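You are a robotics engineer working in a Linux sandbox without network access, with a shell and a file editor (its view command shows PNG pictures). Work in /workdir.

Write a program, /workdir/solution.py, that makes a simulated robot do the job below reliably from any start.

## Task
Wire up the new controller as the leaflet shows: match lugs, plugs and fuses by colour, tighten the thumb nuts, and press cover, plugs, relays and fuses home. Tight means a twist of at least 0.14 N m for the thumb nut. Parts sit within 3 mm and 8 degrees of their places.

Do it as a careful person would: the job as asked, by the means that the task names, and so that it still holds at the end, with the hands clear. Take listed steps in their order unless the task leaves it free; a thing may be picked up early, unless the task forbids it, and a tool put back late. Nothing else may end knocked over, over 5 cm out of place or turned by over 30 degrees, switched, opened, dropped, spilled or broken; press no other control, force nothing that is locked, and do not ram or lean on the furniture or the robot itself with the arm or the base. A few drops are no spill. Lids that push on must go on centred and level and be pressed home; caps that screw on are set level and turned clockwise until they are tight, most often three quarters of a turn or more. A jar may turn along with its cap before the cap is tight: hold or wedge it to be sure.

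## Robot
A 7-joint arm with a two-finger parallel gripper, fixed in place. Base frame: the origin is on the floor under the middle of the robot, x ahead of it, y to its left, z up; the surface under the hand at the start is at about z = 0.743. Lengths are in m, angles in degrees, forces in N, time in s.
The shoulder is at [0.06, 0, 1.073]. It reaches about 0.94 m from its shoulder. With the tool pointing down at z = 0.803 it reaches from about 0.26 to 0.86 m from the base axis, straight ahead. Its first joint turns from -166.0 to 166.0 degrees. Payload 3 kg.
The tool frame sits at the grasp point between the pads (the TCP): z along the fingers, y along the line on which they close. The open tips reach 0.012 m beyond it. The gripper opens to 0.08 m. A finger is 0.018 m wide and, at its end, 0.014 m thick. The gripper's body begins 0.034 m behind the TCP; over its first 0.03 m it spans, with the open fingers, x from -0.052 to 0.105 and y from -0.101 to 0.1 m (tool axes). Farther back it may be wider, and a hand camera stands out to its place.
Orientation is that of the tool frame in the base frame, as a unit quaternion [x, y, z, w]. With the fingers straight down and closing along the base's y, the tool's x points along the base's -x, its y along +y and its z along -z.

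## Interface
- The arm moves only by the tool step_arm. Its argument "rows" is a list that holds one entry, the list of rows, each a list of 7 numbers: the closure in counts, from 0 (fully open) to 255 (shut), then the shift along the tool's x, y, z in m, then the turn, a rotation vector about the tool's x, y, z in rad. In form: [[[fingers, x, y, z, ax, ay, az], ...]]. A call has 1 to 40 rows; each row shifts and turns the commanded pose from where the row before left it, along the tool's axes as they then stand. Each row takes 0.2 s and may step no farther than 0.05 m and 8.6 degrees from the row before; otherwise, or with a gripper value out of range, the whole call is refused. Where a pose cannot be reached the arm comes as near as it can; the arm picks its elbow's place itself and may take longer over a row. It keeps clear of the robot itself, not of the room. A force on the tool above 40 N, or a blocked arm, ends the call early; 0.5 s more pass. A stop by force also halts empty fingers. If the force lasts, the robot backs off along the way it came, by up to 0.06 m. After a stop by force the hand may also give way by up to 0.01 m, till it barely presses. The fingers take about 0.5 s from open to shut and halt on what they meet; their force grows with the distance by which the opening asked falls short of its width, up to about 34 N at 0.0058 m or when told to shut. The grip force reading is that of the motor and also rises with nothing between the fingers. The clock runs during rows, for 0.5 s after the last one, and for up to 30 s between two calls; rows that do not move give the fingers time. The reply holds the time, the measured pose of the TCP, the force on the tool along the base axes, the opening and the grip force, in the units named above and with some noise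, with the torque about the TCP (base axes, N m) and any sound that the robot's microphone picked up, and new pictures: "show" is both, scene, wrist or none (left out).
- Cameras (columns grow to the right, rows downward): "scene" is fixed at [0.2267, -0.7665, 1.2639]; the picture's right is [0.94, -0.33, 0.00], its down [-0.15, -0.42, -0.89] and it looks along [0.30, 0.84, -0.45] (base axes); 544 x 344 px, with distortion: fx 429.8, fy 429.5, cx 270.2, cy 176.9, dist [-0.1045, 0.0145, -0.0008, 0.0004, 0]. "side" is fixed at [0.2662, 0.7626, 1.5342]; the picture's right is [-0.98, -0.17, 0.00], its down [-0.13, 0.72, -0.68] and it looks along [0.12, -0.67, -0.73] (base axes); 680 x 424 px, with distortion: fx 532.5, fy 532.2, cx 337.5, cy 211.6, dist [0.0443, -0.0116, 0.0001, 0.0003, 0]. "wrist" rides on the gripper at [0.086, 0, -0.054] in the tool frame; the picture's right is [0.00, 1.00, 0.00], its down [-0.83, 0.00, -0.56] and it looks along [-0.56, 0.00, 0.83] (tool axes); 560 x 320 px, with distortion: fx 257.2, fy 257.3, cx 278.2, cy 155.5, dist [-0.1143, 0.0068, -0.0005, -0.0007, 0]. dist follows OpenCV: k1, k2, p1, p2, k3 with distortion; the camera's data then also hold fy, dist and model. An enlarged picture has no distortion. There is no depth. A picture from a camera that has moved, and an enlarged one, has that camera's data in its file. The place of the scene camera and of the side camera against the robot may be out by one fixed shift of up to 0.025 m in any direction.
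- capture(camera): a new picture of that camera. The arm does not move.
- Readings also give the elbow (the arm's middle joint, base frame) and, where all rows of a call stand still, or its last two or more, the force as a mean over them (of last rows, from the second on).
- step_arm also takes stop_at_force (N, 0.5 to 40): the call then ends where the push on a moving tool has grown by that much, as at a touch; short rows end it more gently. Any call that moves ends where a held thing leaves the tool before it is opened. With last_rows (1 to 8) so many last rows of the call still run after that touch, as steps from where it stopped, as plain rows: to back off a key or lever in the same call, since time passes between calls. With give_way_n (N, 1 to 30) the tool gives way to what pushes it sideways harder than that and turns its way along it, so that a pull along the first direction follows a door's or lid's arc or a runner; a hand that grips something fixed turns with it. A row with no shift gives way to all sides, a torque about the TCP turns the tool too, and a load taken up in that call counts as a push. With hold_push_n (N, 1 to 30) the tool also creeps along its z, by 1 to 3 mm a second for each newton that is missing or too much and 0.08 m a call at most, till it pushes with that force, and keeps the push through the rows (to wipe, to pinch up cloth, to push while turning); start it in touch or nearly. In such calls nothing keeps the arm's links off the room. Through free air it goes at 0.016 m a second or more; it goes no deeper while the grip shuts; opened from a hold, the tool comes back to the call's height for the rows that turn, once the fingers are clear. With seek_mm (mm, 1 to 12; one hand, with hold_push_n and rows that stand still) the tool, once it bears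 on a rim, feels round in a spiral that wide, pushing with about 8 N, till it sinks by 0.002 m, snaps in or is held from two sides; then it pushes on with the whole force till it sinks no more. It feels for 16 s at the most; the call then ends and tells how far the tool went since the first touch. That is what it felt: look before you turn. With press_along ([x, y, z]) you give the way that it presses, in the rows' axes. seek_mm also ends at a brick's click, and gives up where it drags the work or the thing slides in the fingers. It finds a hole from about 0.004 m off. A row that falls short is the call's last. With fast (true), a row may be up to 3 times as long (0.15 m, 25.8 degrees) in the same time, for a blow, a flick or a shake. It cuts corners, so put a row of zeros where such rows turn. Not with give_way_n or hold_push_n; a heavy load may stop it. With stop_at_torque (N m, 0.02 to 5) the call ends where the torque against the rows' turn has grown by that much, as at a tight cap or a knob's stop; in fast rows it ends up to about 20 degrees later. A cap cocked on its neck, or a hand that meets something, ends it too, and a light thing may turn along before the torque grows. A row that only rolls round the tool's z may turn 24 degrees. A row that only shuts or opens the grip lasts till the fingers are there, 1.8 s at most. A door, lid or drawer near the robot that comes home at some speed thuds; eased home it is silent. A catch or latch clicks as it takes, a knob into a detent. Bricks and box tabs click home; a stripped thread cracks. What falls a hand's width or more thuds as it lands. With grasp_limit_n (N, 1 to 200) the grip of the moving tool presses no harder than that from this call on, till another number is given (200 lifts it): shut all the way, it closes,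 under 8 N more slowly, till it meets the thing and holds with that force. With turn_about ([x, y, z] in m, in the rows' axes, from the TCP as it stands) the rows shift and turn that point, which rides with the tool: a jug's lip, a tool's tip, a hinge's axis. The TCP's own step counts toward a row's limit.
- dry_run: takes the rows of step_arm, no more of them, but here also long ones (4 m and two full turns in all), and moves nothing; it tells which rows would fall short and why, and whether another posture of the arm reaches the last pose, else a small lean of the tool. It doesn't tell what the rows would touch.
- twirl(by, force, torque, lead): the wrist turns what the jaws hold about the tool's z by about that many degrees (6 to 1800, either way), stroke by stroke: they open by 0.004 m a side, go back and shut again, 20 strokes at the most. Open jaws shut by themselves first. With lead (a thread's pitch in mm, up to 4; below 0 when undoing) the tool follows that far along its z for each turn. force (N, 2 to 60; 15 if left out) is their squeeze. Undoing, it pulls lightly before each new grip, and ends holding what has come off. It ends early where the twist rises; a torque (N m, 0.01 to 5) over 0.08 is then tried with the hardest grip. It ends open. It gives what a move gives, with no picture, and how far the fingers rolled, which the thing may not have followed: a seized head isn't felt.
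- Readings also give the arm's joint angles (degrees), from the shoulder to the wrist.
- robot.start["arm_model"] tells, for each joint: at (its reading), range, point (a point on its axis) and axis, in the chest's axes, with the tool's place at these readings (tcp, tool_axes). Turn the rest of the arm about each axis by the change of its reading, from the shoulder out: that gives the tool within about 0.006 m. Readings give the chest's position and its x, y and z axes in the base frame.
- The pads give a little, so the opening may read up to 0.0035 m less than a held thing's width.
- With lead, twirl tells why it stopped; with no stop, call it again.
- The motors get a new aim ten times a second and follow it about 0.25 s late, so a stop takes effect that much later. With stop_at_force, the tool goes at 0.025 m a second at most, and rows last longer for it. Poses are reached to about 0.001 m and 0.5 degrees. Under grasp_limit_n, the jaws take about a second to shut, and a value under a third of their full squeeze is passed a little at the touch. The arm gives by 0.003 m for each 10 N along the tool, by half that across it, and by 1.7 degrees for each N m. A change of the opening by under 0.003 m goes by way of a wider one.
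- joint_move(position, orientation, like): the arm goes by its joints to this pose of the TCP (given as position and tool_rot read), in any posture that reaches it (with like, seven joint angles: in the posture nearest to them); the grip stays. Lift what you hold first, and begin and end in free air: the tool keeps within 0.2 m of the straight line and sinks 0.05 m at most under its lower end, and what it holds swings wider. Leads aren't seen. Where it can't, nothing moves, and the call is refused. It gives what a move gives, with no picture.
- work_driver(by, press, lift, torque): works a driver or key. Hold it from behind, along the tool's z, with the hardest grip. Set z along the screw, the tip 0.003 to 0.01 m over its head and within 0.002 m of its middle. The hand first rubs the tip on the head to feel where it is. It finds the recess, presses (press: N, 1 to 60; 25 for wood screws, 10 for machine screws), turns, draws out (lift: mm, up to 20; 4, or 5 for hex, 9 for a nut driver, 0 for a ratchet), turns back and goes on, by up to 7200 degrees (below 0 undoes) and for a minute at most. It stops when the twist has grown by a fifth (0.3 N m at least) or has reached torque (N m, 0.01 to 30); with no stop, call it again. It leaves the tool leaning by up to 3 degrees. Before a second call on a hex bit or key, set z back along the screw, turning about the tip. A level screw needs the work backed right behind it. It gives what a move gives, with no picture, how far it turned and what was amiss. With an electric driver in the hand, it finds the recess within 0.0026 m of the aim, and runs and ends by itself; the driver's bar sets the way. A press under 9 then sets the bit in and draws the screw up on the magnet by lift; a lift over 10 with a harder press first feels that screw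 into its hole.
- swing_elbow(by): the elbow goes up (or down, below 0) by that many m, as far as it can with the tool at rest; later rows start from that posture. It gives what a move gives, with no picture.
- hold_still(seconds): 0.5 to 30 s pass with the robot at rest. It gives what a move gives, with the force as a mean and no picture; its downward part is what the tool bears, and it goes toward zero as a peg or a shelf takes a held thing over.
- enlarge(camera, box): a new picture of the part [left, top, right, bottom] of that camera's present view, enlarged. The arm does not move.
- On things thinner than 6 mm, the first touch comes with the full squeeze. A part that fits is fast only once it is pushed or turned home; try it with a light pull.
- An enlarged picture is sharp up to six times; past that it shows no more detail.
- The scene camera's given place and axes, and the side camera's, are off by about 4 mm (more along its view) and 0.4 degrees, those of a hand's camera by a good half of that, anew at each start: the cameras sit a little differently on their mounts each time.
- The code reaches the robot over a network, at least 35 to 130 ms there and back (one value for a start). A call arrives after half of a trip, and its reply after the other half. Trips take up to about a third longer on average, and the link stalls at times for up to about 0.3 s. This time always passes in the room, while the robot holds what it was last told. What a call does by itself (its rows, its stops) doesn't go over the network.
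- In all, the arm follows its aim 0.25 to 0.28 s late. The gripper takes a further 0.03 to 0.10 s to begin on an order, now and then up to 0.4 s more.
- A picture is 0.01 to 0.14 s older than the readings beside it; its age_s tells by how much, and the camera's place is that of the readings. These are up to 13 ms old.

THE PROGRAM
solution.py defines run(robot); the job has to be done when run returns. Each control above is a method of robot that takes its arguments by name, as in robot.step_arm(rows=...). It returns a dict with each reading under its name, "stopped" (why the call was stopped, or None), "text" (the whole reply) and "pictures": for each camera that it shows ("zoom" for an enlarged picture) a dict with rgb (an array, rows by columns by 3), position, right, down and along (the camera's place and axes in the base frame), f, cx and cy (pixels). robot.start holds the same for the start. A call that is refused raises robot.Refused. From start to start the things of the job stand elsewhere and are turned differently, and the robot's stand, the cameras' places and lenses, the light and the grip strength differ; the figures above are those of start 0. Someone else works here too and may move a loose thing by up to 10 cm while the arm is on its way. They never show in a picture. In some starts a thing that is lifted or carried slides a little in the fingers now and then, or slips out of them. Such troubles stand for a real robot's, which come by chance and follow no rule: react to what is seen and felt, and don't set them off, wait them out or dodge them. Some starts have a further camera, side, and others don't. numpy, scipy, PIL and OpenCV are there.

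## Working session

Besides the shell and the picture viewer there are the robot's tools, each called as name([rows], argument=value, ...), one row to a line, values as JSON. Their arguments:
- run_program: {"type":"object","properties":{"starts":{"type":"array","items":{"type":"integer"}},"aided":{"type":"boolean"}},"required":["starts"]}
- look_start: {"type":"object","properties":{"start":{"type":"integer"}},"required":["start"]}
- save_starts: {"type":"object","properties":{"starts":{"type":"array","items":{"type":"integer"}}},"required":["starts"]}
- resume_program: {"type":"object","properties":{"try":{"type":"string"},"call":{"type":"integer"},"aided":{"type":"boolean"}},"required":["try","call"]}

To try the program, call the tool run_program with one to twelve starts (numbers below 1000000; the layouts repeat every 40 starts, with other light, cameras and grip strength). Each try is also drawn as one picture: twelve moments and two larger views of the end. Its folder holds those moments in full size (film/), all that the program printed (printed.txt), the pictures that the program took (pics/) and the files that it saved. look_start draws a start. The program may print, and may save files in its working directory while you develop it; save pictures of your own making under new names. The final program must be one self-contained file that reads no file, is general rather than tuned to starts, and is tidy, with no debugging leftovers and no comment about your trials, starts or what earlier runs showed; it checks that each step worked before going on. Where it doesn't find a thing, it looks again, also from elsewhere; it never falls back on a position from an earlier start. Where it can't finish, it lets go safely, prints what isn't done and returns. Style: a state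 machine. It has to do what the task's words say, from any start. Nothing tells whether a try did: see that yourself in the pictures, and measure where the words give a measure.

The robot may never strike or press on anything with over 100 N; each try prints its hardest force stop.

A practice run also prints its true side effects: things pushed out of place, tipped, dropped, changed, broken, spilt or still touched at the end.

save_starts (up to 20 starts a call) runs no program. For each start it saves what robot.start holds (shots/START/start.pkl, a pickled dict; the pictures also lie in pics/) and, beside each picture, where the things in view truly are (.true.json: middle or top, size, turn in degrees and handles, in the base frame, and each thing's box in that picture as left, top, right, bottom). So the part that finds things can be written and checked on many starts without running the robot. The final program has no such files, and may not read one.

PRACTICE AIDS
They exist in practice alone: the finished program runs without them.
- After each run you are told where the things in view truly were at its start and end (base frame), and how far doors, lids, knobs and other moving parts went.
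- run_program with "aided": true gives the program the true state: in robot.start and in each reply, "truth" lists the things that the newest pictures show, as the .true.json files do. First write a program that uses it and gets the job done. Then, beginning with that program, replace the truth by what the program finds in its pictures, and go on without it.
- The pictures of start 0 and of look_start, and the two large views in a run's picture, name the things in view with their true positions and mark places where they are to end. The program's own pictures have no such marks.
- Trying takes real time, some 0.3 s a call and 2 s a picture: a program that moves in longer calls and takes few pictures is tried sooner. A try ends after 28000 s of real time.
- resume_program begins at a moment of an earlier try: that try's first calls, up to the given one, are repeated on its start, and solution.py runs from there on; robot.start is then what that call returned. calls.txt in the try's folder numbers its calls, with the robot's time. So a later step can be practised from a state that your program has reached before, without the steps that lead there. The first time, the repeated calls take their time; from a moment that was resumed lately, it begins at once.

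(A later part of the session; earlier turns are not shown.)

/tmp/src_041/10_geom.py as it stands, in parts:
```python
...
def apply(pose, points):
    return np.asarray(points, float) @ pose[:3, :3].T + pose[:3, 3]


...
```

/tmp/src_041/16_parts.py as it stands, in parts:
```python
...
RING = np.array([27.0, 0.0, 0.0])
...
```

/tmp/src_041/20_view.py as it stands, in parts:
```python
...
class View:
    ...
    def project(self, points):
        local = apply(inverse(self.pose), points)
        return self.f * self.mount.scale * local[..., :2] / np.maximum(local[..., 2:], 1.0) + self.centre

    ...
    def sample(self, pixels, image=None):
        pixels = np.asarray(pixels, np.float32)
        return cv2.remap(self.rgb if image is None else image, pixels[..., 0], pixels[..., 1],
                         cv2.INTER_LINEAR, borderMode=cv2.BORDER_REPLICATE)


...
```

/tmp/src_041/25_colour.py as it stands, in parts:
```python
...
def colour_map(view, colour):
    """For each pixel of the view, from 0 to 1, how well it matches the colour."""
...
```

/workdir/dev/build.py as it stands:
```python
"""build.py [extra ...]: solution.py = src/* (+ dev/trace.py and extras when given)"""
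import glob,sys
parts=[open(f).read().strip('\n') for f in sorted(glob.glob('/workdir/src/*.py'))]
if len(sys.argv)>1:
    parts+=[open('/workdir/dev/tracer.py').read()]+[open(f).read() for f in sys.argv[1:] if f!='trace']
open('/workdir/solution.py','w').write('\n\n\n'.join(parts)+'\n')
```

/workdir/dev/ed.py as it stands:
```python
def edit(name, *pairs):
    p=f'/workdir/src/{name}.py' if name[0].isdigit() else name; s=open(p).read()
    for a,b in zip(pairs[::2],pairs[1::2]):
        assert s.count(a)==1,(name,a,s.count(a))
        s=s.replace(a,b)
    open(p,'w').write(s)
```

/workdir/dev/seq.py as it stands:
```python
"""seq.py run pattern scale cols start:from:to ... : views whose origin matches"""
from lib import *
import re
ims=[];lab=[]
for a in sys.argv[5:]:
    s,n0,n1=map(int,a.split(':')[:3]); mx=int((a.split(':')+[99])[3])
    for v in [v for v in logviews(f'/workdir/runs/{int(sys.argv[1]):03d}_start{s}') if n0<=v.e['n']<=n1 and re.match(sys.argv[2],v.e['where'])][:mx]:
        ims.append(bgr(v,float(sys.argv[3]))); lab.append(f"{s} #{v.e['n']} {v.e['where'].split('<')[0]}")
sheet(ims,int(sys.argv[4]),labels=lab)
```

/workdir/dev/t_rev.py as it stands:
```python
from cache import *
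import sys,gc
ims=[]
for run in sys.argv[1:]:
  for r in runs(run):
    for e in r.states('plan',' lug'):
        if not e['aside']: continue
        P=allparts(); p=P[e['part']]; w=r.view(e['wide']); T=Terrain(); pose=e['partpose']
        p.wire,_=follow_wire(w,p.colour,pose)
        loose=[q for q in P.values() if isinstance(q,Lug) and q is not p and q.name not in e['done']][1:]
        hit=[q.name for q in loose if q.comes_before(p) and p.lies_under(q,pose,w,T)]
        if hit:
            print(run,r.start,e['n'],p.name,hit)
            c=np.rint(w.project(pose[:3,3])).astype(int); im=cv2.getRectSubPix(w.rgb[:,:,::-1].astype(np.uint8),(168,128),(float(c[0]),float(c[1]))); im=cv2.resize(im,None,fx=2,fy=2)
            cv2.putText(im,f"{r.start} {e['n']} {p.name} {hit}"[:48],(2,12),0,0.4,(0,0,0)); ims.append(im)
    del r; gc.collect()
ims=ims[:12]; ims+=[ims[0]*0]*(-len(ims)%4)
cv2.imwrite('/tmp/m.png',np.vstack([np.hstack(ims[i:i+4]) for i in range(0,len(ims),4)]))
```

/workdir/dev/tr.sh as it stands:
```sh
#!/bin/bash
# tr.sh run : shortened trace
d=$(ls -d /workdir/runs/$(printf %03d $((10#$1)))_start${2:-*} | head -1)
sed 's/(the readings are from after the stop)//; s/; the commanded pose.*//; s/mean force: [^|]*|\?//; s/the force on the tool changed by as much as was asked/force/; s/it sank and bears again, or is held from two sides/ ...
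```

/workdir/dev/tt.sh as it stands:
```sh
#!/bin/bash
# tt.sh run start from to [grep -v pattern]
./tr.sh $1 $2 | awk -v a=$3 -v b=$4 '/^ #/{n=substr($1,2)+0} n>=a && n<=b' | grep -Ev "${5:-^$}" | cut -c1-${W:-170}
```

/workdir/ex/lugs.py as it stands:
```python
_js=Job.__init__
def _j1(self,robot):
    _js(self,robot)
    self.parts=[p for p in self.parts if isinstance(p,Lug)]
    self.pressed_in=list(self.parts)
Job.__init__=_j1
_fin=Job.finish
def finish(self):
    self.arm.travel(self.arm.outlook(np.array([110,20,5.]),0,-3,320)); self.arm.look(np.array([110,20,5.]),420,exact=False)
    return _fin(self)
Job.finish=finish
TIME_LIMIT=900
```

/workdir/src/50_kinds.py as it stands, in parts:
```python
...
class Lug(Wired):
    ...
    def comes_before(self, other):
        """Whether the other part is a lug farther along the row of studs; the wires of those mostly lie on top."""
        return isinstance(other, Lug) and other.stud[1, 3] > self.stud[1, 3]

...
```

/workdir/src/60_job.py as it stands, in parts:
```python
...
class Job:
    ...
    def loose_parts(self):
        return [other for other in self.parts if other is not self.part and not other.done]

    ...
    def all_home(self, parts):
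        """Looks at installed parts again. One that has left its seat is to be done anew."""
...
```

View /tmp/m.png

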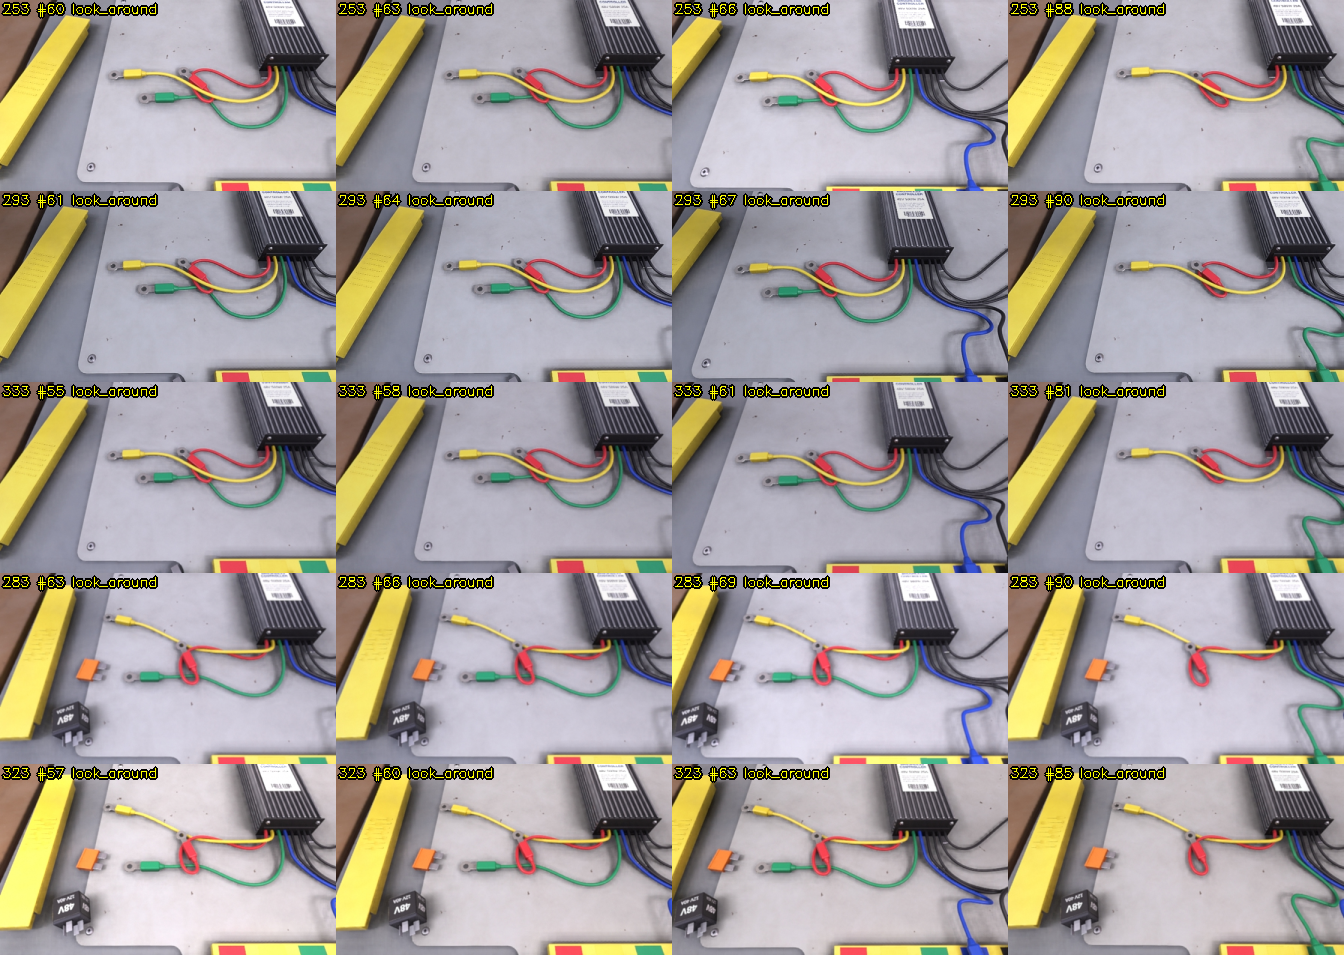

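```bash
cd /workdir/dev; python seq.py 042 'look_around|approach|identify' 0.6 4 283:88:150:12 323:100:180:8; cp /tmp/m.png /tmp/m1.png;  python seq.py 041 'look_around|approach' 0.6 4 243:58:150:8; W=150 ./tt.sh 042 283 88 140 'fit |settle|view|let_go|grasp' | head -40
```

```text
== search yellow lug (after call 88, cpu 17)
 #89 t170 travel<look_around p[85.2 148.7 235.5] y-0 l3 d[0.6 -1.3 -0.6] F[1. -0.6 -0.5] w19.4/0 
== plan yellow lug (after call 91, cpu 19)
 route cost 7.5 w11/20 y75 l11 m36 -> seat y180 l10 m35 coil 105
== approach yellow lug (after call 91, cpu 19)
 #92 t175 travel<approach p[226.7 210.2 65.4] y74 l11 d[-0.6 -0.5 0.9] F[1. 0.1 -0.5] w20.0/0 
 #94 t176 look<approach p[227. 210.3 65.3] y74 l11 d[-0.3 -0.3 0.8] F[0.1 -0.2 -0.1] w20.0/0 
== pick_up yellow lug (after call 95, cpu 19)
 #99 t182 touch<reach_down p[227.5 210.4 14.7] y75 l11 d[0.6 -0.1 -0.3] F[-0.1 0.1 -0.7] w20.0/0 
 #103 t187 touch<pick_up p[252.6 197.7 15.6] y75 l11 d[0.6 -0.4 -1.4] F[0.2 0.5 -0.2] w11.1/29 
 #104 t188 pick_up p[252.3 197. 45.8] y75 l11 d[0.3 -1. -0.2] F[-0.6 0.5 -0.1] w11.1/29 
 #105 t200 travel<carry p[38.1 40. 46.7] y180 l10 d[1.1 -2.1 -0.3] F[0.4 0.1 0. ] w11.1/29 
== put_in yellow lug (after call 106, cpu 20)
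 #110 t210 press<seek p[37.4 41.8 27.6] y178 l10 d[0. 0. 0.] F[-0.7 0.2 3.7] w11.1/28 went: [-0.0001, 0.0002, 0.0001] | stop 8: sank
== check yellow lug (after call 112, cpu 20)
== search red lug (after call 114, cpu 21)
 #115 t220 travel<look_around p[101.6 64.5 235.1] y-0 l3 d[1.8 -0.2 -1.1] F[-0.3 -0. -0.2] w19.4/0 
== plan red lug (after call 117, cpu 23)
 route cost 22.3 w11/27 y-50 l-2 m54 -> [279. 164. 6.] y-80 l0 m28 coil 80
== approach red lug (after call 117, cpu 23)
 #118 t225 travel<approach p[78.6 40.6 67.3] y-50 l2 d[0.1 1. -0.8] F[-0.6 0.1 -0.1] w27.3/0 
== plan red lug (after call 119, cpu 23)
 route cost 24.9 w11/27 y-49 l4 m59 -> [279. 164. 6.] y-79 l0 m29 coil 80
== approach red lug (after call 119, cpu 23)
 #120 t227 travel<approach p[78.4 37.5 69. ] y-50 l4 d[-0.9 -1.1 0.8] F[-0.2 -0.4 -0.4] w27.3/0 
== pick_up red lug (after call 121, cpu 23)
 #124 t231 touch<reach_down p[78.6 38.7 20.1] y-50 l4 d[-0.3 -0.3 0.9] F[0.5 -1.8 3.2] w27.2/0 
 #128 t236 pick_up p[79. 39.6 46.4] y-49 l4 d[0.1 0.6 0.4] F[-0. 1.1 -0.2] w11.0/29 
 #129 t247 travel<carry p[280.1 154.8 43.5] y-79 l0 d[-0.5 -0.7 2.2] F[-2.3 -2.2 -0.4] w11.0/29 
== set_down red lug (after call 130, cpu 24)
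 #131 t249 touch<ease p[281.3 157.6 43.4] y-79 l0 d[0. 0. 0.] F[-2.6 -2.9 0. ] w11.0/29 stop 3: force
 #132 t250 ease<set_down p[280.1 156.7 41.5] y-79 l0 d[-0.5 1.2 0.2] F[-0.7 -0.7 -0.5] w11.0/29 
 #134 t253 touch<set_down p[282.5 156.4 19. ] y-79 l0 d[1.7 1.1 0.8] F[-0.2 -0.9 1.7] w11.0/29 
== search red lug (after call 136, cpu 24)
 #137 t258 travel<look_around p[175.1 87.7 234.6] y0 l3 d[2. -2.7 -1.5] F[0.4 0.1 0.7] w18.9/0 
```

View /tmp/m1.png

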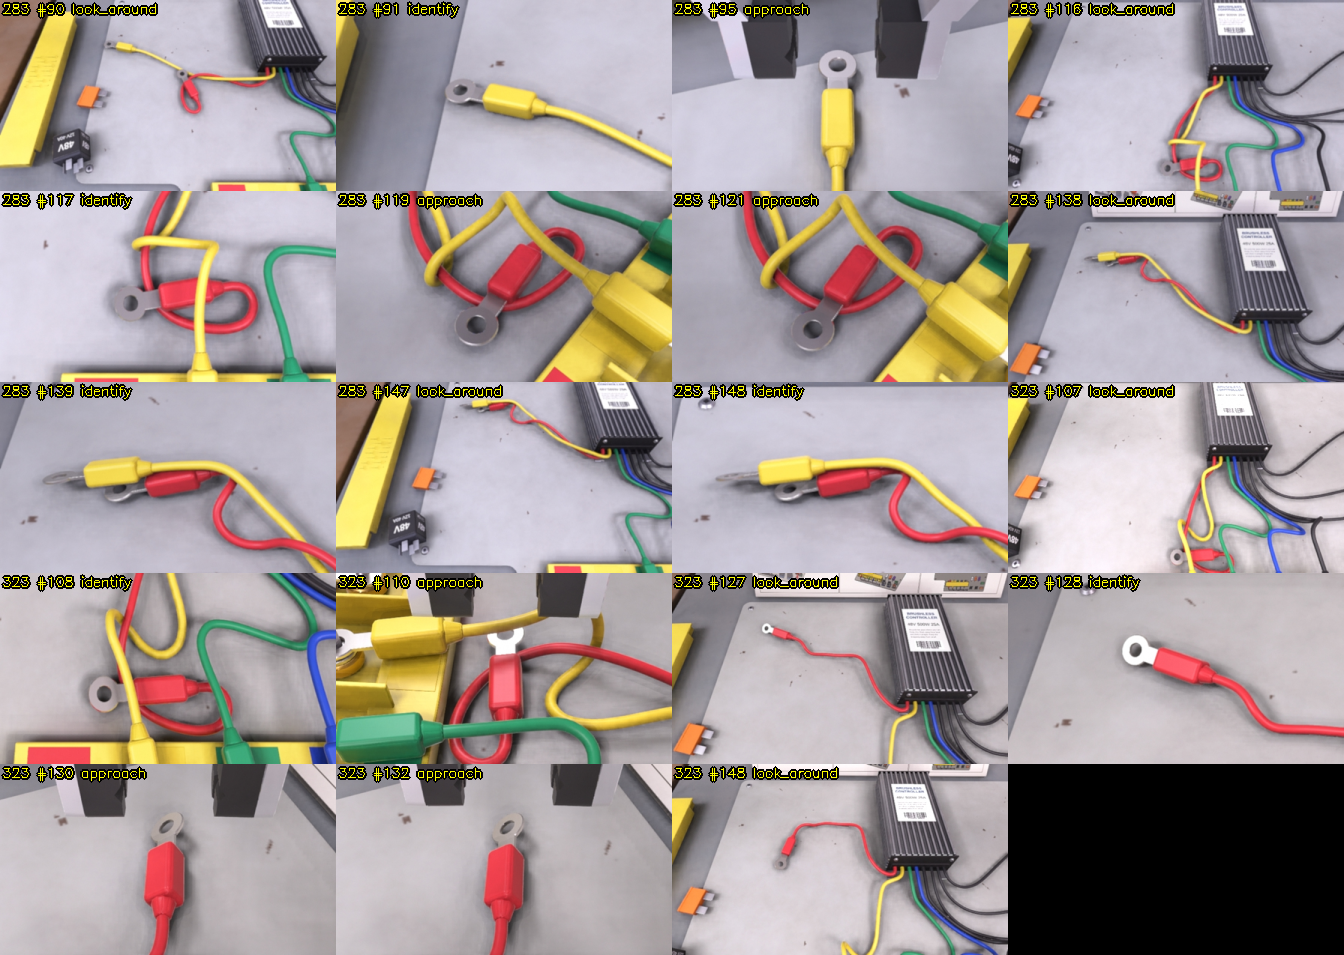

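View /tmp/m.png

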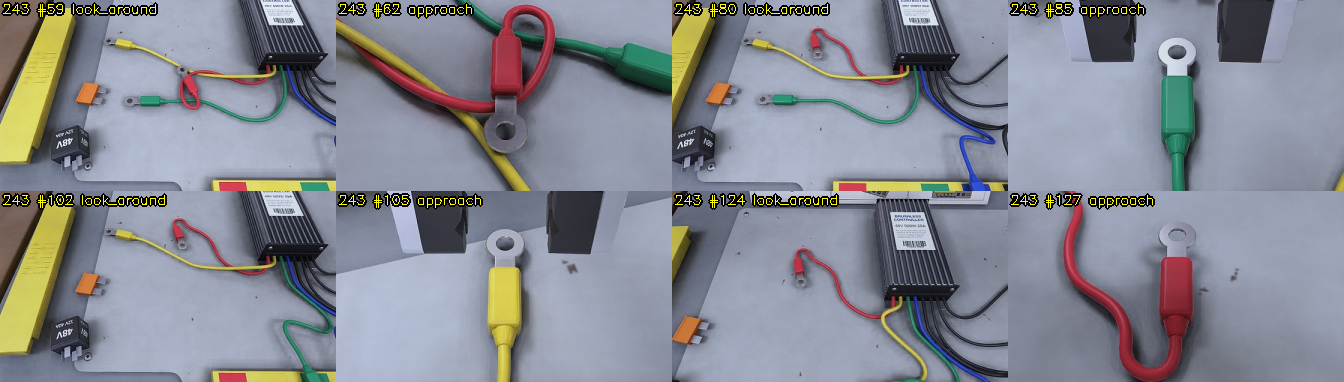

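```bash
cd /workdir/dev; python - <<'E'
from ed import edit
edit('50_kinds','''        if not isinstance(other, Lug) or not len(line):
            return False
        covered''','''        if not self.comes_before(other) or not len(line):
            return False
        covered''',
'''    def way_from_under(self, others, pose, wide, terrain):
        """The level''','''    def is_pinned_by(self, other, pose, wide):
        """Whether the wire of a lug that goes on earlier lies across the sleeve or just behind it."""
        if not other.comes_before(self):
            return False
        line = densified([*apply(pose, np.linspace(11 * X, -13 * X, 7)), *self.wire[:8]])
        return (wide.sample(wide.project([line]), colour_map(wide, other.colour)) > 0.6).sum() >= 3

    def way_from_under(self, others, pose, wide, terrain):
        """The level''',
'''        line = np.vstack([apply(pose, np.linspace(RING, -13 * X, 10)), self.wire])
        line = np.linspace(line[:-1], line[1:], 4, endpoint=False).reshape(-1, 3)
''','''        line = densified([*apply(pose, np.linspace(RING, -13 * X, 10)), *self.wire])
''',
'''def upright(pose):''','''def densified(line):
    return np.linspace(line[:-1], line[1:], 4, endpoint=False).reshape(-1, 3)


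def upright(pose):''',
'''    def lies_under(self, other, pose, wide, terrain):
        return False
''','''    def comes_before(self, other):
        return False

    def lies_under(self, other, pose, wide, terrain):
        return False

    def is_pinned_by(self, other, pose, wide):
        return False
''')
edit('60_job','''            above = [other for other in self.loose_parts()[self.aside:] if part.lies_under(other, rough, self.wide, self.terrain)]
            if any(other.comes_before(part) for other in above):
''','''            if any(part.is_pinned_by(other, rough, self.wide) for other in self.loose_parts()):
''','''                if other in above:
''','''                if part.lies_under(other, rough, self.wide, self.terrain):
''')
E
cd ..; python dev/build.py ex/lugs.py; cd dev; sed -i 's/\]\[1:\]/]/; s/q.comes_before(p) and p.lies_under(q,pose,w,T)/p.is_pinned_by(q,pose,w)/' t_rev.py; python t_rev.py 028 029 036 038 039 041
```

```text
028 133 63 red lug ['yellow lug']
038 207 664 yellow lug ['green lug']
039 207 285 yellow lug ['green lug']
039 207 389 red lug ['yellow lug']
039 219 152 green lug ['blue lug']
039 247 353 yellow lug ['green lug']
041 253 63 red lug ['yellow lug']
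```

View /tmp/m.png

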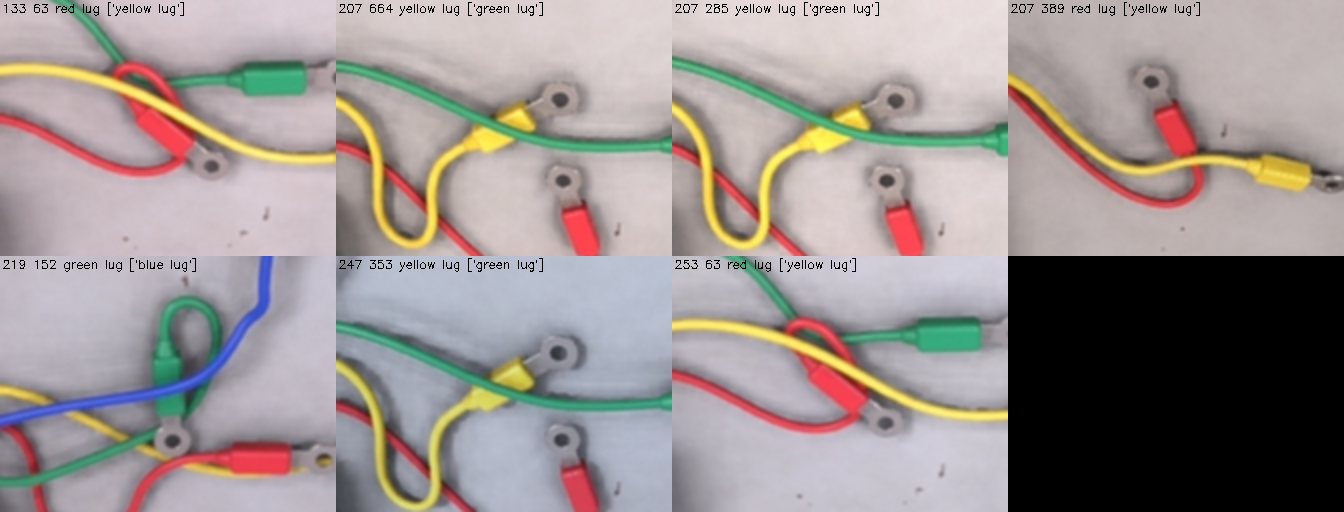

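```bash
cd /workdir/dev; python - <<'E'
from ed import edit
edit('60_job','''        """Makes sure that the parts which this one covers are still in place."""
        part = self.part
        if not self.all_home(part.relies_on):''','''        """Makes sure that the parts which this one covers, or may have pulled along in a setback, are still in place."""
        part = self.part
        if not self.all_home(part.relies_on or [other for other in self.parts if part.setbacks and other.comes_before(part)][-1:]):''')
E
cd ..; python dev/build.py trace; cp -r src /tmp/src_043
```

```text
(no output)
```

run_program(starts=[261,262,263,264,265,266,267,268,269,271,272,274])

```text
start 261: the program ran to its end; ended at 1396 s after 805 calls; force stops 0; side effects: none; picture: runs/043_start261/film.png
truly, at the start (base frame, m): red power lug middle [0.397, 0.591, 0.748], turned -42.0 degrees; yellow power lug middle [0.35, 0.573, 0.748], turned -47.0 degrees; green power lug middle [0.346, 0.528, 0.748], turned -46.0 degrees; blue power lug middle [0.318, 0.507, 0.748], turned -50.0 degrees; black power lug middle [0.337, 0.432, 0.748], turned -47.0 degrees; thumb nut middle [0.084, 0.488, 0.75], turned -35.0 degrees; thumb nut middle [0.117, 0.46, 0.75], turned -45.0 degrees; thumb nut middle [0.131, 0.405, 0.75], turned -39.0 degrees; thumb nut middle [0.184, 0.347, 0.75], turned -18.0 degrees; thumb nut middle [0.249, 0.297, 0.75], turned -120.0 degrees; terminal cover middle [0.301, 0.678, 0.752], turned 45.0 degrees; white throttle plug middle [0.634, 0.199, 0.749], turned 50.0 degrees; orange hall plug middle [0.676, 0.239, 0.749], turned 38.0 degrees; purple brake plug middle [0.687, 0.29, 0.749], turned 48.0 degrees; power relay middle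 [0.141, 0.523, 0.765], turned -45.0 degrees; power relay middle [0.182, 0.483, 0.765], turned -45.0 degrees
truly, at the end (base frame, m): red power lug middle [0.325, 0.373, 0.761], turned 46.0 degrees; yellow power lug middle [0.354, 0.343, 0.761], turned 45.0 degrees; green power lug middle [0.383, 0.315, 0.761], turned 49.0 degrees; blue power lug middle [0.413, 0.284, 0.761], turned 47.0 degrees; black power lug middle [0.443, 0.254, 0.761], turned 45.0 degrees; thumb nut middle [0.342, 0.33, 0.772], turned 86.0 degrees; thumb nut middle [0.312, 0.36, 0.772], turned 55.0 degrees; thumb nut middle [0.431, 0.241, 0.772], turned 162.0 degrees; thumb nut middle [0.401, 0.271, 0.772], turned 78.0 degrees; thumb nut middle [0.371, 0.301, 0.772], turned -133.0 degrees; terminal cover middle [0.371, 0.301, 0.777], turned -45.0 degrees; white throttle plug middle [0.523, 0.243, 0.758], turned -44.0 degrees; orange hall plug middle [0.55, 0.216, 0.759], turned -44.0 degrees; purple brake plug middle [0.577, 0.189, 0.759], turned -45.0 degrees; power relay middle [0.454, 0.16, 0.775], turned -45.0 degrees; power relay middle [0.495, 0.12, 0.775], turned -45.0 degrees

start 262: the program ran to its end; ended at 1715 s after 964 calls; force stops 1, the hardest at 40 N; side effects: none; picture: runs/043_start262/film.png
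truly, at the start (base frame, m): red power lug middle [0.402, 0.541, 0.748], turned 102.0 degrees; yellow power lug middle [0.452, 0.578, 0.749], turned 8.0 degrees; green power lug middle [0.358, 0.537, 0.748], turned -39.0 degrees; blue power lug middle [0.352, 0.478, 0.748], turned -51.0 degrees; black power lug middle [0.314, 0.453, 0.748], turned -52.0 degrees; thumb nut middle [0.069, 0.473, 0.75], turned 165.0 degrees; thumb nut middle [0.099, 0.436, 0.75], turned -51.0 degrees; thumb nut middle [0.131, 0.411, 0.75], turned -39.0 degrees; thumb nut middle [0.175, 0.392, 0.75], turned -52.0 degrees; thumb nut middle [0.194, 0.357, 0.75], turned -41.0 degrees; terminal cover middle [0.28, 0.664, 0.752], turned 44.0 degrees; white throttle plug middle [0.61, 0.226, 0.749], turned 43.0 degrees; orange hall plug middle [0.655, 0.246, 0.749], turned 48.0 degrees; purple brake plug middle [0.672, 0.286, 0.749], turned 49.0 degrees; power relay middle [0.146, 0.605, 0.754], turned 87.0 degrees; power relay middle [0.182, 0.483, 0.765], turned -45.0 degrees
truly, at the end (base frame, m): red power lug middle [0.326, 0.374, 0.761], turned 47.0 degrees; yellow power lug middle [0.355, 0.344, 0.761], turned 47.0 degrees; green power lug middle [0.384, 0.314, 0.761], turned 46.0 degrees; blue power lug middle [0.414, 0.284, 0.761], turned 43.0 degrees; black power lug middle [0.443, 0.254, 0.761], turned 45.0 degrees; thumb nut middle [0.342, 0.33, 0.772], turned -142.0 degrees; thumb nut middle [0.312, 0.36, 0.772], turned 47.0 degrees; thumb nut middle [0.401, 0.271, 0.772], turned 69.0 degrees; thumb nut middle [0.431, 0.241, 0.772], turned 66.0 degrees; thumb nut middle [0.371, 0.301, 0.772], turned -113.0 degrees; terminal cover middle [0.371, 0.301, 0.777], turned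 135.0 degrees; white throttle plug middle [0.523, 0.243, 0.759], turned -45.0 degrees; orange hall plug middle [0.549, 0.216, 0.759], turned -45.0 degrees; purple brake plug middle [0.576, 0.189, 0.758], turned -45.0 degrees; power relay middle [0.455, 0.16, 0.775], turned -45.0 degrees; power relay middle [0.495, 0.12, 0.775], turned -45.0 degrees

start 263: the program ran to its end; ended at 1894 s after 1114 calls; force stops 0; side effects: none; picture: runs/043_start263/film.png
truly, at the start (base frame, m): red power lug middle [0.438, 0.647, 0.748], turned 102.0 degrees; yellow power lug middle [0.396, 0.683, 0.748], turned -40.0 degrees; green power lug middle [0.393, 0.634, 0.748], turned -42.0 degrees; blue power lug middle [0.327, 0.601, 0.749], turned -43.0 degrees; black power lug middle [0.413, 0.5, 0.749], turned 155.0 degrees; thumb nut middle [0.149, 0.571, 0.75], turned -39.0 degrees; thumb nut middle [0.179, 0.543, 0.75], turned -16.0 degrees; thumb nut middle [0.142, 0.509, 0.75], turned 47.0 degrees; thumb nut middle [0.221, 0.464, 0.75], turned 51.0 degrees; thumb nut middle [0.323, 0.342, 0.75], turned 146.0 degrees; terminal cover middle [0.313, 0.753, 0.752], turned 47.0 degrees; white throttle plug middle [0.663, 0.343, 0.749], turned 47.0 degrees; orange hall plug middle [0.71, 0.354, 0.749], turned 44.0 degrees; purple brake plug middle [0.749, 0.426, 0.749], turned 43.0 degrees; power relay middle [0.123, 0.675, 0.754], turned -172.0 degrees; power relay middle [0.217, 0.589, 0.765], turned -45.0 degrees
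truly, at the end (base frame, m): red power lug middle [0.361, 0.48, 0.761], turned 47.0 degrees; yellow power lug middle [0.391, 0.45, 0.761], turned 47.0 degrees; green power lug middle [0.42, 0.421, 0.761], turned 48.0 degrees; blue power lug middle [0.449, 0.391, 0.761], turned 49.0 degrees; black power lug middle [0.48, 0.361, 0.761], turned 46.0 degrees; thumb nut middle [0.436, 0.377, 0.772], turned 116.0 degrees; thumb nut middle [0.466, 0.347, 0.772], turned -56.0 degrees; thumb nut middle [0.407, 0.407, 0.772], turned 118.0 degrees; thumb nut middle [0.377, 0.436, 0.772], turned 39.0 degrees; thumb nut middle [0.347, 0.466, 0.772], turned 135.0 degrees; terminal cover middle [0.407, 0.407, 0.777], turned -45.0 degrees; white throttle plug middle [0.558, 0.349, 0.758], turned -44.0 degrees; orange hall plug middle [0.585, 0.322, 0.759], turned -44.0 degrees; purple brake plug middle [0.612, 0.295, 0.759], turned -45.0 degrees; power relay middle [0.53, 0.226, 0.774], turned -45.0 degrees; power relay middle [0.49, 0.266, 0.775], turned -45.0 degrees

start 264: the program ran to its end; ended at 2434 s after 1316 calls; force stops 0; side effects: none; picture: runs/043_start264/film.png
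truly, at the start (base frame, m): red power lug middle [0.323, 0.509, 0.749], turned -135.0 degrees; yellow power lug middle [0.284, 0.579, 0.748], turned -49.0 degrees; green power lug middle [0.266, 0.541, 0.748], turned -40.0 degrees; blue power lug middle [0.334, 0.414, 0.748], turned -29.0 degrees; black power lug middle [0.277, 0.425, 0.748], turned -43.0 degrees; thumb nut middle [0.003, 0.484, 0.75], turned 72.0 degrees; thumb nut middle [0.028, 0.444, 0.75], turned -50.0 degrees; thumb nut middle [0.069, 0.416, 0.75], turned 75.0 degrees; thumb nut middle [0.117, 0.378, 0.75], turned -55.0 degrees; thumb nut middle [0.137, 0.338, 0.75], turned 134.0 degrees; terminal cover middle [0.182, 0.668, 0.752], turned 55.0 degrees; white throttle plug middle [0.568, 0.234, 0.749], turned 44.0 degrees; orange hall plug middle [0.595, 0.265, 0.749], turned 42.0 degrees; purple brake plug middle [0.648, 0.312, 0.749], turned 43.0 degrees; power relay middle [0.071, 0.523, 0.765], turned -45.0 degrees; power relay middle [0.111, 0.483, 0.765], turned -45.0 degrees
truly, at the end (base frame, m): red power lug middle [0.427, 0.656, 0.75], turned -94.0 degrees; yellow power lug middle [0.283, 0.344, 0.761], turned 48.0 degrees; green power lug middle [0.313, 0.314, 0.761], turned 46.0 degrees; blue power lug middle [0.345, 0.284, 0.761], turned 41.0 degrees; black power lug middle [0.373, 0.254, 0.761], turned 45.0 degrees; thumb nut middle [0.003, 0.484, 0.75], turned 72.0 degrees; thumb nut middle [0.271, 0.33, 0.772], turned 143.0 degrees; thumb nut middle [0.33, 0.271, 0.772], turned 139.0 degrees; thumb nut middle [0.301, 0.301, 0.772], turned 73.0 degrees; thumb nut middle [0.36, 0.241, 0.772], turned -16.0 degrees; terminal cover middle [0.301, 0.301, 0.777], turned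 -45.0 degrees; white throttle plug middle [0.452, 0.243, 0.759], turned -45.0 degrees; orange hall plug middle [0.479, 0.217, 0.758], turned -43.0 degrees; purple brake plug middle [0.506, 0.189, 0.759], turned -45.0 degrees; power relay middle [0.424, 0.12, 0.775], turned -45.0 degrees; power relay middle [0.384, 0.16, 0.775], turned -45.0 degrees

start 265: the program ran to its end; ended at 1730 s after 977 calls; force stops 1, the hardest at 40 N; side effects: none; picture: runs/043_start265/film.png
truly, at the start (base frame, m): red power lug middle [0.391, 0.51, 0.749], turned -145.0 degrees; yellow power lug middle [0.34, 0.568, 0.749], turned 34.0 degrees; green power lug middle [0.321, 0.537, 0.749], turned -54.0 degrees; blue power lug middle [0.316, 0.496, 0.748], turned -43.0 degrees; black power lug middle [0.313, 0.451, 0.748], turned -46.0 degrees; thumb nut middle [0.098, 0.49, 0.75], turned -45.0 degrees; thumb nut middle [0.066, 0.435, 0.75], turned 68.0 degrees; thumb nut middle [0.129, 0.448, 0.75], turned -57.0 degrees; thumb nut middle [0.183, 0.364, 0.75], turned -57.0 degrees; thumb nut middle [0.224, 0.301, 0.75], turned 41.0 degrees; terminal cover middle [0.376, 0.737, 0.752], turned 34.0 degrees; white throttle plug middle [0.619, 0.253, 0.749], turned 51.0 degrees; orange hall plug middle [0.665, 0.265, 0.749], turned 42.0 degrees; purple brake plug middle [0.684, 0.306, 0.749], turned 50.0 degrees; power relay middle [0.141, 0.523, 0.765], turned -45.0 degrees; power relay middle [0.182, 0.483, 0.765], turned -45.0 degrees
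truly, at the end (base frame, m): red power lug middle [0.326, 0.373, 0.761], turned 45.0 degrees; yellow power lug middle [0.354, 0.344, 0.761], turned 47.0 degrees; green power lug middle [0.384, 0.314, 0.761], turned 46.0 degrees; blue power lug middle [0.414, 0.284, 0.761], turned 46.0 degrees; black power lug middle [0.444, 0.254, 0.761], turned 45.0 degrees; thumb nut middle [0.371, 0.301, 0.772], turned 1.0 degrees; thumb nut middle [0.342, 0.33, 0.772], turned 159.0 degrees; thumb nut middle [0.431, 0.241, 0.772], turned 37.0 degrees; thumb nut middle [0.312, 0.36, 0.772], turned 173.0 degrees; thumb nut middle [0.401, 0.271, 0.772], turned -140.0 degrees; terminal cover middle [0.371, 0.301, 0.777], turned -45.0 degrees; white throttle plug middle [0.522, 0.243, 0.758], turned -44.0 degrees; orange hall plug middle [0.549, 0.216, 0.759], turned -43.0 degrees; purple brake plug middle [0.576, 0.189, 0.759], turned -45.0 degrees; power relay middle [0.454, 0.16, 0.775], turned -45.0 degrees; power relay middle [0.494, 0.12, 0.775], turned -44.0 degrees

start 266: the program ran to its end; ended at 1544 s after 878 calls; force stops 0; side effects: none; picture: runs/043_start266/film.png
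truly, at the start (base frame, m): red power lug middle [0.422, 0.564, 0.748], turned -39.0 degrees; yellow power lug middle [0.382, 0.537, 0.748], turned -38.0 degrees; green power lug middle [0.36, 0.51, 0.748], turned -42.0 degrees; blue power lug middle [0.445, 0.389, 0.748], turned -44.0 degrees; black power lug middle [0.365, 0.414, 0.748], turned -39.0 degrees; thumb nut middle [0.116, 0.442, 0.75], turned -30.0 degrees; thumb nut middle [0.138, 0.404, 0.75], turned -34.0 degrees; thumb nut middle [0.18, 0.385, 0.75], turned -51.0 degrees; thumb nut middle [0.214, 0.363, 0.75], turned -45.0 degrees; thumb nut middle [0.235, 0.318, 0.75], turned -17.0 degrees; terminal cover middle [0.295, 0.611, 0.752], turned 41.0 degrees; white throttle plug middle [0.629, 0.202, 0.749], turned 51.0 degrees; orange hall plug middle [0.716, 0.209, 0.749], turned 46.0 degrees; purple brake plug middle [0.761, 0.277, 0.749], turned 47.0 degrees; power relay middle [0.177, 0.488, 0.765], turned -45.0 degrees; power relay middle [0.217, 0.448, 0.765], turned -45.0 degrees
truly, at the end (base frame, m): red power lug middle [0.361, 0.338, 0.761], turned 47.0 degrees; yellow power lug middle [0.39, 0.308, 0.761], turned 45.0 degrees; green power lug middle [0.42, 0.278, 0.761], turned 45.0 degrees; blue power lug middle [0.451, 0.249, 0.761], turned 43.0 degrees; black power lug middle [0.479, 0.219, 0.761], turned 43.0 degrees; thumb nut middle [0.407, 0.265, 0.772], turned 66.0 degrees; thumb nut middle [0.377, 0.295, 0.772], turned 94.0 degrees; thumb nut middle [0.466, 0.206, 0.772], turned 128.0 degrees; thumb nut middle [0.436, 0.235, 0.772], turned 74.0 degrees; thumb nut middle [0.347, 0.325, 0.772], turned -33.0 degrees; terminal cover middle [0.407, 0.265, 0.777], turned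 135.0 degrees; white throttle plug middle [0.558, 0.208, 0.758], turned -45.0 degrees; orange hall plug middle [0.585, 0.181, 0.758], turned -44.0 degrees; purple brake plug middle [0.612, 0.154, 0.759], turned -45.0 degrees; power relay middle [0.49, 0.125, 0.775], turned -45.0 degrees; power relay middle [0.529, 0.084, 0.775], turned -46.0 degrees

start 267: the program ran to its end; ended at 1445 s after 832 calls; force stops 0; side effects: none; picture: runs/043_start267/film.png
truly, at the start (base frame, m): red power lug middle [0.75, 0.114, 0.748], turned -111.0 degrees; yellow power lug middle [0.801, 0.166, 0.748], turned 130.0 degrees; green power lug middle [0.733, 0.201, 0.748], turned -90.0 degrees; blue power lug middle [0.692, 0.152, 0.748], turned -82.0 degrees; black power lug middle [0.651, 0.024, 0.748], turned -94.0 degrees; thumb nut middle [0.498, 0.338, 0.75], turned 18.0 degrees; thumb nut middle [0.512, 0.259, 0.75], turned -81.0 degrees; thumb nut middle [0.467, 0.217, 0.75], turned -160.0 degrees; thumb nut middle [0.508, 0.207, 0.75], turned -90.0 degrees; thumb nut middle [0.5, 0.17, 0.75], turned -92.0 degrees; terminal cover middle [0.762, 0.35, 0.752], turned 170.0 degrees; white throttle plug middle [0.694, -0.22, 0.749], turned -1.0 degrees; orange hall plug middle [0.733, -0.262, 0.749], turned 5.0 degrees; purple brake plug middle [0.788, -0.24, 0.749], turned 6.0 degrees; power relay middle [0.552, 0.329, 0.766], turned 76.0 degrees; power relay middle [0.57, 0.263, 0.765], turned -90.0 degrees
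truly, at the end (base frame, m): red power lug middle [0.595, 0.085, 0.761], turned 0.0 degrees; yellow power lug middle [0.594, 0.042, 0.761], turned -1.0 degrees; green power lug middle [0.593, 0.0, 0.761], turned 0.0 degrees; blue power lug middle [0.593, -0.042, 0.761], turned 1.0 degrees; black power lug middle [0.594, -0.084, 0.761], turned -1.0 degrees; thumb nut middle [0.575, 0.084, 0.772], turned 161.0 degrees; thumb nut middle [0.575, 0.0, 0.772], turned 93.0 degrees; thumb nut middle [0.575, 0.042, 0.772], turned 80.0 degrees; thumb nut middle [0.575, -0.084, 0.772], turned 130.0 degrees; thumb nut middle [0.575, -0.042, 0.772], turned -94.0 degrees; terminal cover middle [0.575, 0.0, 0.777], turned -90.0 degrees; white throttle plug middle [0.641, -0.148, 0.759], turned -90.0 degrees; orange hall plug middle [0.641, -0.186, 0.759], turned -90.0 degrees; purple brake plug middle [0.641, -0.224, 0.759], turned -90.0 degrees; power relay middle [0.535, -0.214, 0.775], turned -89.0 degrees; power relay middle [0.534, -0.158, 0.775], turned -90.0 degrees

start 268: the program ran to its end; ended at 1576 s after 902 calls; force stops 0; side effects: none; picture: runs/043_start268/film.png
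truly, at the start (base frame, m): red power lug middle [0.523, 0.502, 0.749], turned 55.0 degrees; yellow power lug middle [0.472, 0.538, 0.748], turned -44.0 degrees; green power lug middle [0.426, 0.506, 0.748], turned -50.0 degrees; blue power lug middle [0.429, 0.455, 0.748], turned -47.0 degrees; black power lug middle [0.418, 0.416, 0.748], turned -48.0 degrees; thumb nut middle [0.159, 0.454, 0.75], turned 28.0 degrees; thumb nut middle [0.202, 0.438, 0.75], turned 25.0 degrees; thumb nut middle [0.248, 0.385, 0.75], turned -38.0 degrees; thumb nut middle [0.305, 0.382, 0.75], turned -90.0 degrees; thumb nut middle [0.328, 0.279, 0.75], turned 128.0 degrees; terminal cover middle [0.403, 0.629, 0.752], turned 39.0 degrees; white throttle plug middle [0.714, 0.21, 0.749], turned 38.0 degrees; orange hall plug middle [0.755, 0.226, 0.749], turned 38.0 degrees; purple brake plug middle [0.779, 0.258, 0.749], turned 42.0 degrees; power relay middle [0.247, 0.488, 0.765], turned -45.0 degrees; power relay middle [0.288, 0.448, 0.765], turned -45.0 degrees
truly, at the end (base frame, m): red power lug middle [0.432, 0.339, 0.761], turned 47.0 degrees; yellow power lug middle [0.459, 0.309, 0.761], turned 49.0 degrees; green power lug middle [0.49, 0.279, 0.761], turned 47.0 degrees; blue power lug middle [0.52, 0.249, 0.761], turned 47.0 degrees; black power lug middle [0.549, 0.219, 0.761], turned 46.0 degrees; thumb nut middle [0.418, 0.325, 0.772], turned -34.0 degrees; thumb nut middle [0.507, 0.235, 0.772], turned 122.0 degrees; thumb nut middle [0.537, 0.206, 0.772], turned 54.0 degrees; thumb nut middle [0.448, 0.295, 0.772], turned -127.0 degrees; thumb nut middle [0.477, 0.265, 0.772], turned 108.0 degrees; terminal cover middle [0.477, 0.265, 0.777], turned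 -45.0 degrees; white throttle plug middle [0.629, 0.208, 0.759], turned -45.0 degrees; orange hall plug middle [0.655, 0.181, 0.758], turned -45.0 degrees; purple brake plug middle [0.682, 0.154, 0.759], turned -45.0 degrees; power relay middle [0.56, 0.125, 0.775], turned -45.0 degrees; power relay middle [0.601, 0.084, 0.775], turned -45.0 degrees

start 269: the program ran to its end; ended at 1800 s after 984 calls; force stops 0; side effects: none; picture: runs/043_start269/film.png
truly, at the start (base frame, m): red power lug middle [0.375, 0.587, 0.749], turned 5.0 degrees; yellow power lug middle [0.336, 0.538, 0.748], turned -38.0 degrees; green power lug middle [0.299, 0.494, 0.748], turned -43.0 degrees; blue power lug middle [0.269, 0.468, 0.748], turned -43.0 degrees; black power lug middle [0.355, 0.369, 0.749], turned 113.0 degrees; thumb nut middle [0.054, 0.398, 0.75], turned 33.0 degrees; thumb nut middle [0.052, 0.457, 0.75], turned -55.0 degrees; thumb nut middle [0.167, 0.333, 0.75], turned -33.0 degrees; thumb nut middle [0.126, 0.356, 0.75], turned -50.0 degrees; thumb nut middle [0.184, 0.274, 0.75], turned 66.0 degrees; terminal cover middle [0.211, 0.658, 0.752], turned -7.0 degrees; white throttle plug middle [0.573, 0.195, 0.749], turned 40.0 degrees; orange hall plug middle [0.616, 0.243, 0.749], turned 41.0 degrees; purple brake plug middle [0.688, 0.259, 0.749], turned 43.0 degrees; power relay middle [0.074, 0.551, 0.754], turned 128.0 degrees; power relay middle [0.16, 0.542, 0.76], turned -106.0 degrees
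truly, at the end (base frame, m): red power lug middle [0.291, 0.338, 0.761], turned 44.0 degrees; yellow power lug middle [0.319, 0.308, 0.761], turned 45.0 degrees; green power lug middle [0.349, 0.279, 0.761], turned 46.0 degrees; blue power lug middle [0.379, 0.249, 0.761], turned 45.0 degrees; black power lug middle [0.408, 0.219, 0.761], turned 46.0 degrees; thumb nut middle [0.336, 0.265, 0.772], turned -53.0 degrees; thumb nut middle [0.395, 0.206, 0.772], turned -16.0 degrees; thumb nut middle [0.276, 0.325, 0.772], turned 166.0 degrees; thumb nut middle [0.306, 0.295, 0.772], turned 41.0 degrees; thumb nut middle [0.366, 0.235, 0.772], turned -3.0 degrees; terminal cover middle [0.336, 0.265, 0.777], turned 135.0 degrees; white throttle plug middle [0.487, 0.208, 0.759], turned -44.0 degrees; orange hall plug middle [0.514, 0.181, 0.758], turned -43.0 degrees; purple brake plug middle [0.541, 0.154, 0.759], turned -45.0 degrees; power relay middle [0.46, 0.085, 0.774], turned -45.0 degrees; power relay middle [0.42, 0.125, 0.775], turned -44.0 degrees

start 271: the program ran to its end; ended at 1512 s after 886 calls; force stops 1, the hardest at 40 N; side effects: none; picture: runs/043_start271/film.png
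truly, at the start (base frame, m): red power lug middle [0.505, 0.471, 0.749], turned -150.0 degrees; yellow power lug middle [0.44, 0.508, 0.748], turned -43.0 degrees; green power lug middle [0.436, 0.456, 0.748], turned -47.0 degrees; blue power lug middle [0.427, 0.414, 0.748], turned -50.0 degrees; black power lug middle [0.478, 0.301, 0.749], turned -48.0 degrees; thumb nut middle [0.156, 0.426, 0.75], turned -45.0 degrees; thumb nut middle [0.174, 0.392, 0.75], turned -40.0 degrees; thumb nut middle [0.218, 0.355, 0.75], turned -56.0 degrees; thumb nut middle [0.248, 0.29, 0.75], turned -38.0 degrees; thumb nut middle [0.329, 0.187, 0.75], turned -31.0 degrees; terminal cover middle [0.344, 0.55, 0.752], turned 47.0 degrees; white throttle plug middle [0.706, 0.161, 0.749], turned 42.0 degrees; orange hall plug middle [0.723, 0.202, 0.749], turned 52.0 degrees; purple brake plug middle [0.788, 0.231, 0.749], turned 48.0 degrees; power relay middle [0.212, 0.453, 0.765], turned -45.0 degrees; power relay middle [0.252, 0.412, 0.765], turned -45.0 degrees
truly, at the end (base frame, m): red power lug middle [0.397, 0.303, 0.761], turned 44.0 degrees; yellow power lug middle [0.425, 0.272, 0.761], turned 43.0 degrees; green power lug middle [0.455, 0.243, 0.761], turned 43.0 degrees; blue power lug middle [0.484, 0.213, 0.761], turned 45.0 degrees; black power lug middle [0.514, 0.184, 0.761], turned 45.0 degrees; thumb nut middle [0.412, 0.26, 0.772], turned 91.0 degrees; thumb nut middle [0.383, 0.289, 0.772], turned -86.0 degrees; thumb nut middle [0.442, 0.23, 0.772], turned 31.0 degrees; thumb nut middle [0.501, 0.17, 0.772], turned 48.0 degrees; thumb nut middle [0.472, 0.2, 0.772], turned -138.0 degrees; terminal cover middle [0.442, 0.23, 0.777], turned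 -45.0 degrees; white throttle plug middle [0.593, 0.172, 0.758], turned -45.0 degrees; orange hall plug middle [0.62, 0.145, 0.758], turned -45.0 degrees; purple brake plug middle [0.647, 0.118, 0.758], turned -45.0 degrees; power relay middle [0.525, 0.089, 0.775], turned -45.0 degrees; power relay middle [0.566, 0.049, 0.774], turned -45.0 degrees

start 272: the program ran to its end; ended at 1683 s after 922 calls; force stops 0; side effects: none; picture: runs/043_start272/film.png
truly, at the start (base frame, m): red power lug middle [0.702, 0.101, 0.748], turned -86.0 degrees; yellow power lug middle [0.657, 0.114, 0.748], turned -91.0 degrees; green power lug middle [0.622, 0.079, 0.748], turned -92.0 degrees; blue power lug middle [0.581, 0.074, 0.748], turned -92.0 degrees; black power lug middle [0.542, 0.028, 0.748], turned -88.0 degrees; thumb nut middle [0.405, 0.206, 0.75], turned -89.0 degrees; thumb nut middle [0.367, 0.209, 0.75], turned 173.0 degrees; thumb nut middle [0.363, 0.163, 0.75], turned -80.0 degrees; thumb nut middle [0.388, 0.063, 0.75], turned 177.0 degrees; thumb nut middle [0.377, -0.037, 0.75], turned 51.0 degrees; terminal cover middle [0.662, 0.218, 0.752], turned 4.0 degrees; white throttle plug middle [0.614, -0.315, 0.749], turned -4.0 degrees; orange hall plug middle [0.657, -0.32, 0.749], turned -6.0 degrees; purple brake plug middle [0.733, -0.351, 0.749], turned -1.0 degrees; power relay middle [0.486, 0.29, 0.754], turned 39.0 degrees; power relay middle [0.47, 0.163, 0.765], turned -90.0 degrees
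truly, at the end (base frame, m): red power lug middle [0.494, -0.016, 0.761], turned 3.0 degrees; yellow power lug middle [0.493, -0.057, 0.761], turned 1.0 degrees; green power lug middle [0.493, -0.1, 0.761], turned 0.0 degrees; blue power lug middle [0.494, -0.142, 0.761], turned 2.0 degrees; black power lug middle [0.493, -0.184, 0.761], turned -1.0 degrees; thumb nut middle [0.475, -0.184, 0.772], turned -162.0 degrees; thumb nut middle [0.475, -0.016, 0.772], turned -39.0 degrees; thumb nut middle [0.475, -0.142, 0.772], turned -92.0 degrees; thumb nut middle [0.475, -0.1, 0.772], turned -124.0 degrees; thumb nut middle [0.475, -0.058, 0.772], turned -2.0 degrees; terminal cover middle [0.475, -0.1, 0.777], turned -90.0 degrees; white throttle plug middle [0.542, -0.247, 0.759], turned -88.0 degrees; orange hall plug middle [0.541, -0.285, 0.758], turned -90.0 degrees; purple brake plug middle [0.541, -0.324, 0.758], turned -90.0 degrees; power relay middle [0.435, -0.315, 0.774], turned -90.0 degrees; power relay middle [0.435, -0.258, 0.775], turned -90.0 degrees

start 274: the program ran to its end; ended at 1469 s after 846 calls; force stops 0; side effects: none; picture: runs/043_start274/film.png
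truly, at the start (base frame, m): red power lug middle [0.421, 0.575, 0.749], turned 167.0 degrees; yellow power lug middle [0.344, 0.533, 0.748], turned -39.0 degrees; green power lug middle [0.307, 0.492, 0.748], turned -46.0 degrees; blue power lug middle [0.298, 0.44, 0.748], turned -42.0 degrees; black power lug middle [0.284, 0.407, 0.748], turned -45.0 degrees; thumb nut middle [0.06, 0.458, 0.75], turned -50.0 degrees; thumb nut middle [0.065, 0.379, 0.75], turned -136.0 degrees; thumb nut middle [0.116, 0.331, 0.75], turned -85.0 degrees; thumb nut middle [0.134, 0.373, 0.75], turned -57.0 degrees; thumb nut middle [0.169, 0.301, 0.75], turned 127.0 degrees; terminal cover middle [0.194, 0.647, 0.752], turned -168.0 degrees; white throttle plug middle [0.606, 0.187, 0.749], turned 40.0 degrees; orange hall plug middle [0.644, 0.218, 0.749], turned 44.0 degrees; purple brake plug middle [0.698, 0.265, 0.749], turned 46.0 degrees; power relay middle [0.106, 0.488, 0.765], turned -45.0 degrees; power relay middle [0.091, 0.422, 0.76], turned -93.0 degrees
truly, at the end (base frame, m): red power lug middle [0.29, 0.339, 0.761], turned 45.0 degrees; yellow power lug middle [0.319, 0.308, 0.761], turned 45.0 degrees; green power lug middle [0.348, 0.279, 0.761], turned 49.0 degrees; blue power lug middle [0.378, 0.249, 0.761], turned 48.0 degrees; black power lug middle [0.409, 0.218, 0.761], turned 40.0 degrees; thumb nut middle [0.276, 0.325, 0.772], turned 4.0 degrees; thumb nut middle [0.366, 0.235, 0.772], turned -37.0 degrees; thumb nut middle [0.336, 0.265, 0.772], turned -132.0 degrees; thumb nut middle [0.395, 0.206, 0.772], turned 42.0 degrees; thumb nut middle [0.306, 0.295, 0.772], turned 81.0 degrees; terminal cover middle [0.336, 0.265, 0.777], turned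 135.0 degrees; white throttle plug middle [0.487, 0.207, 0.759], turned -45.0 degrees; orange hall plug middle [0.514, 0.181, 0.759], turned -45.0 degrees; purple brake plug middle [0.541, 0.154, 0.759], turned -45.0 degrees; power relay middle [0.419, 0.125, 0.775], turned -45.0 degrees; power relay middle [0.459, 0.085, 0.775], turned -45.0 degrees
```

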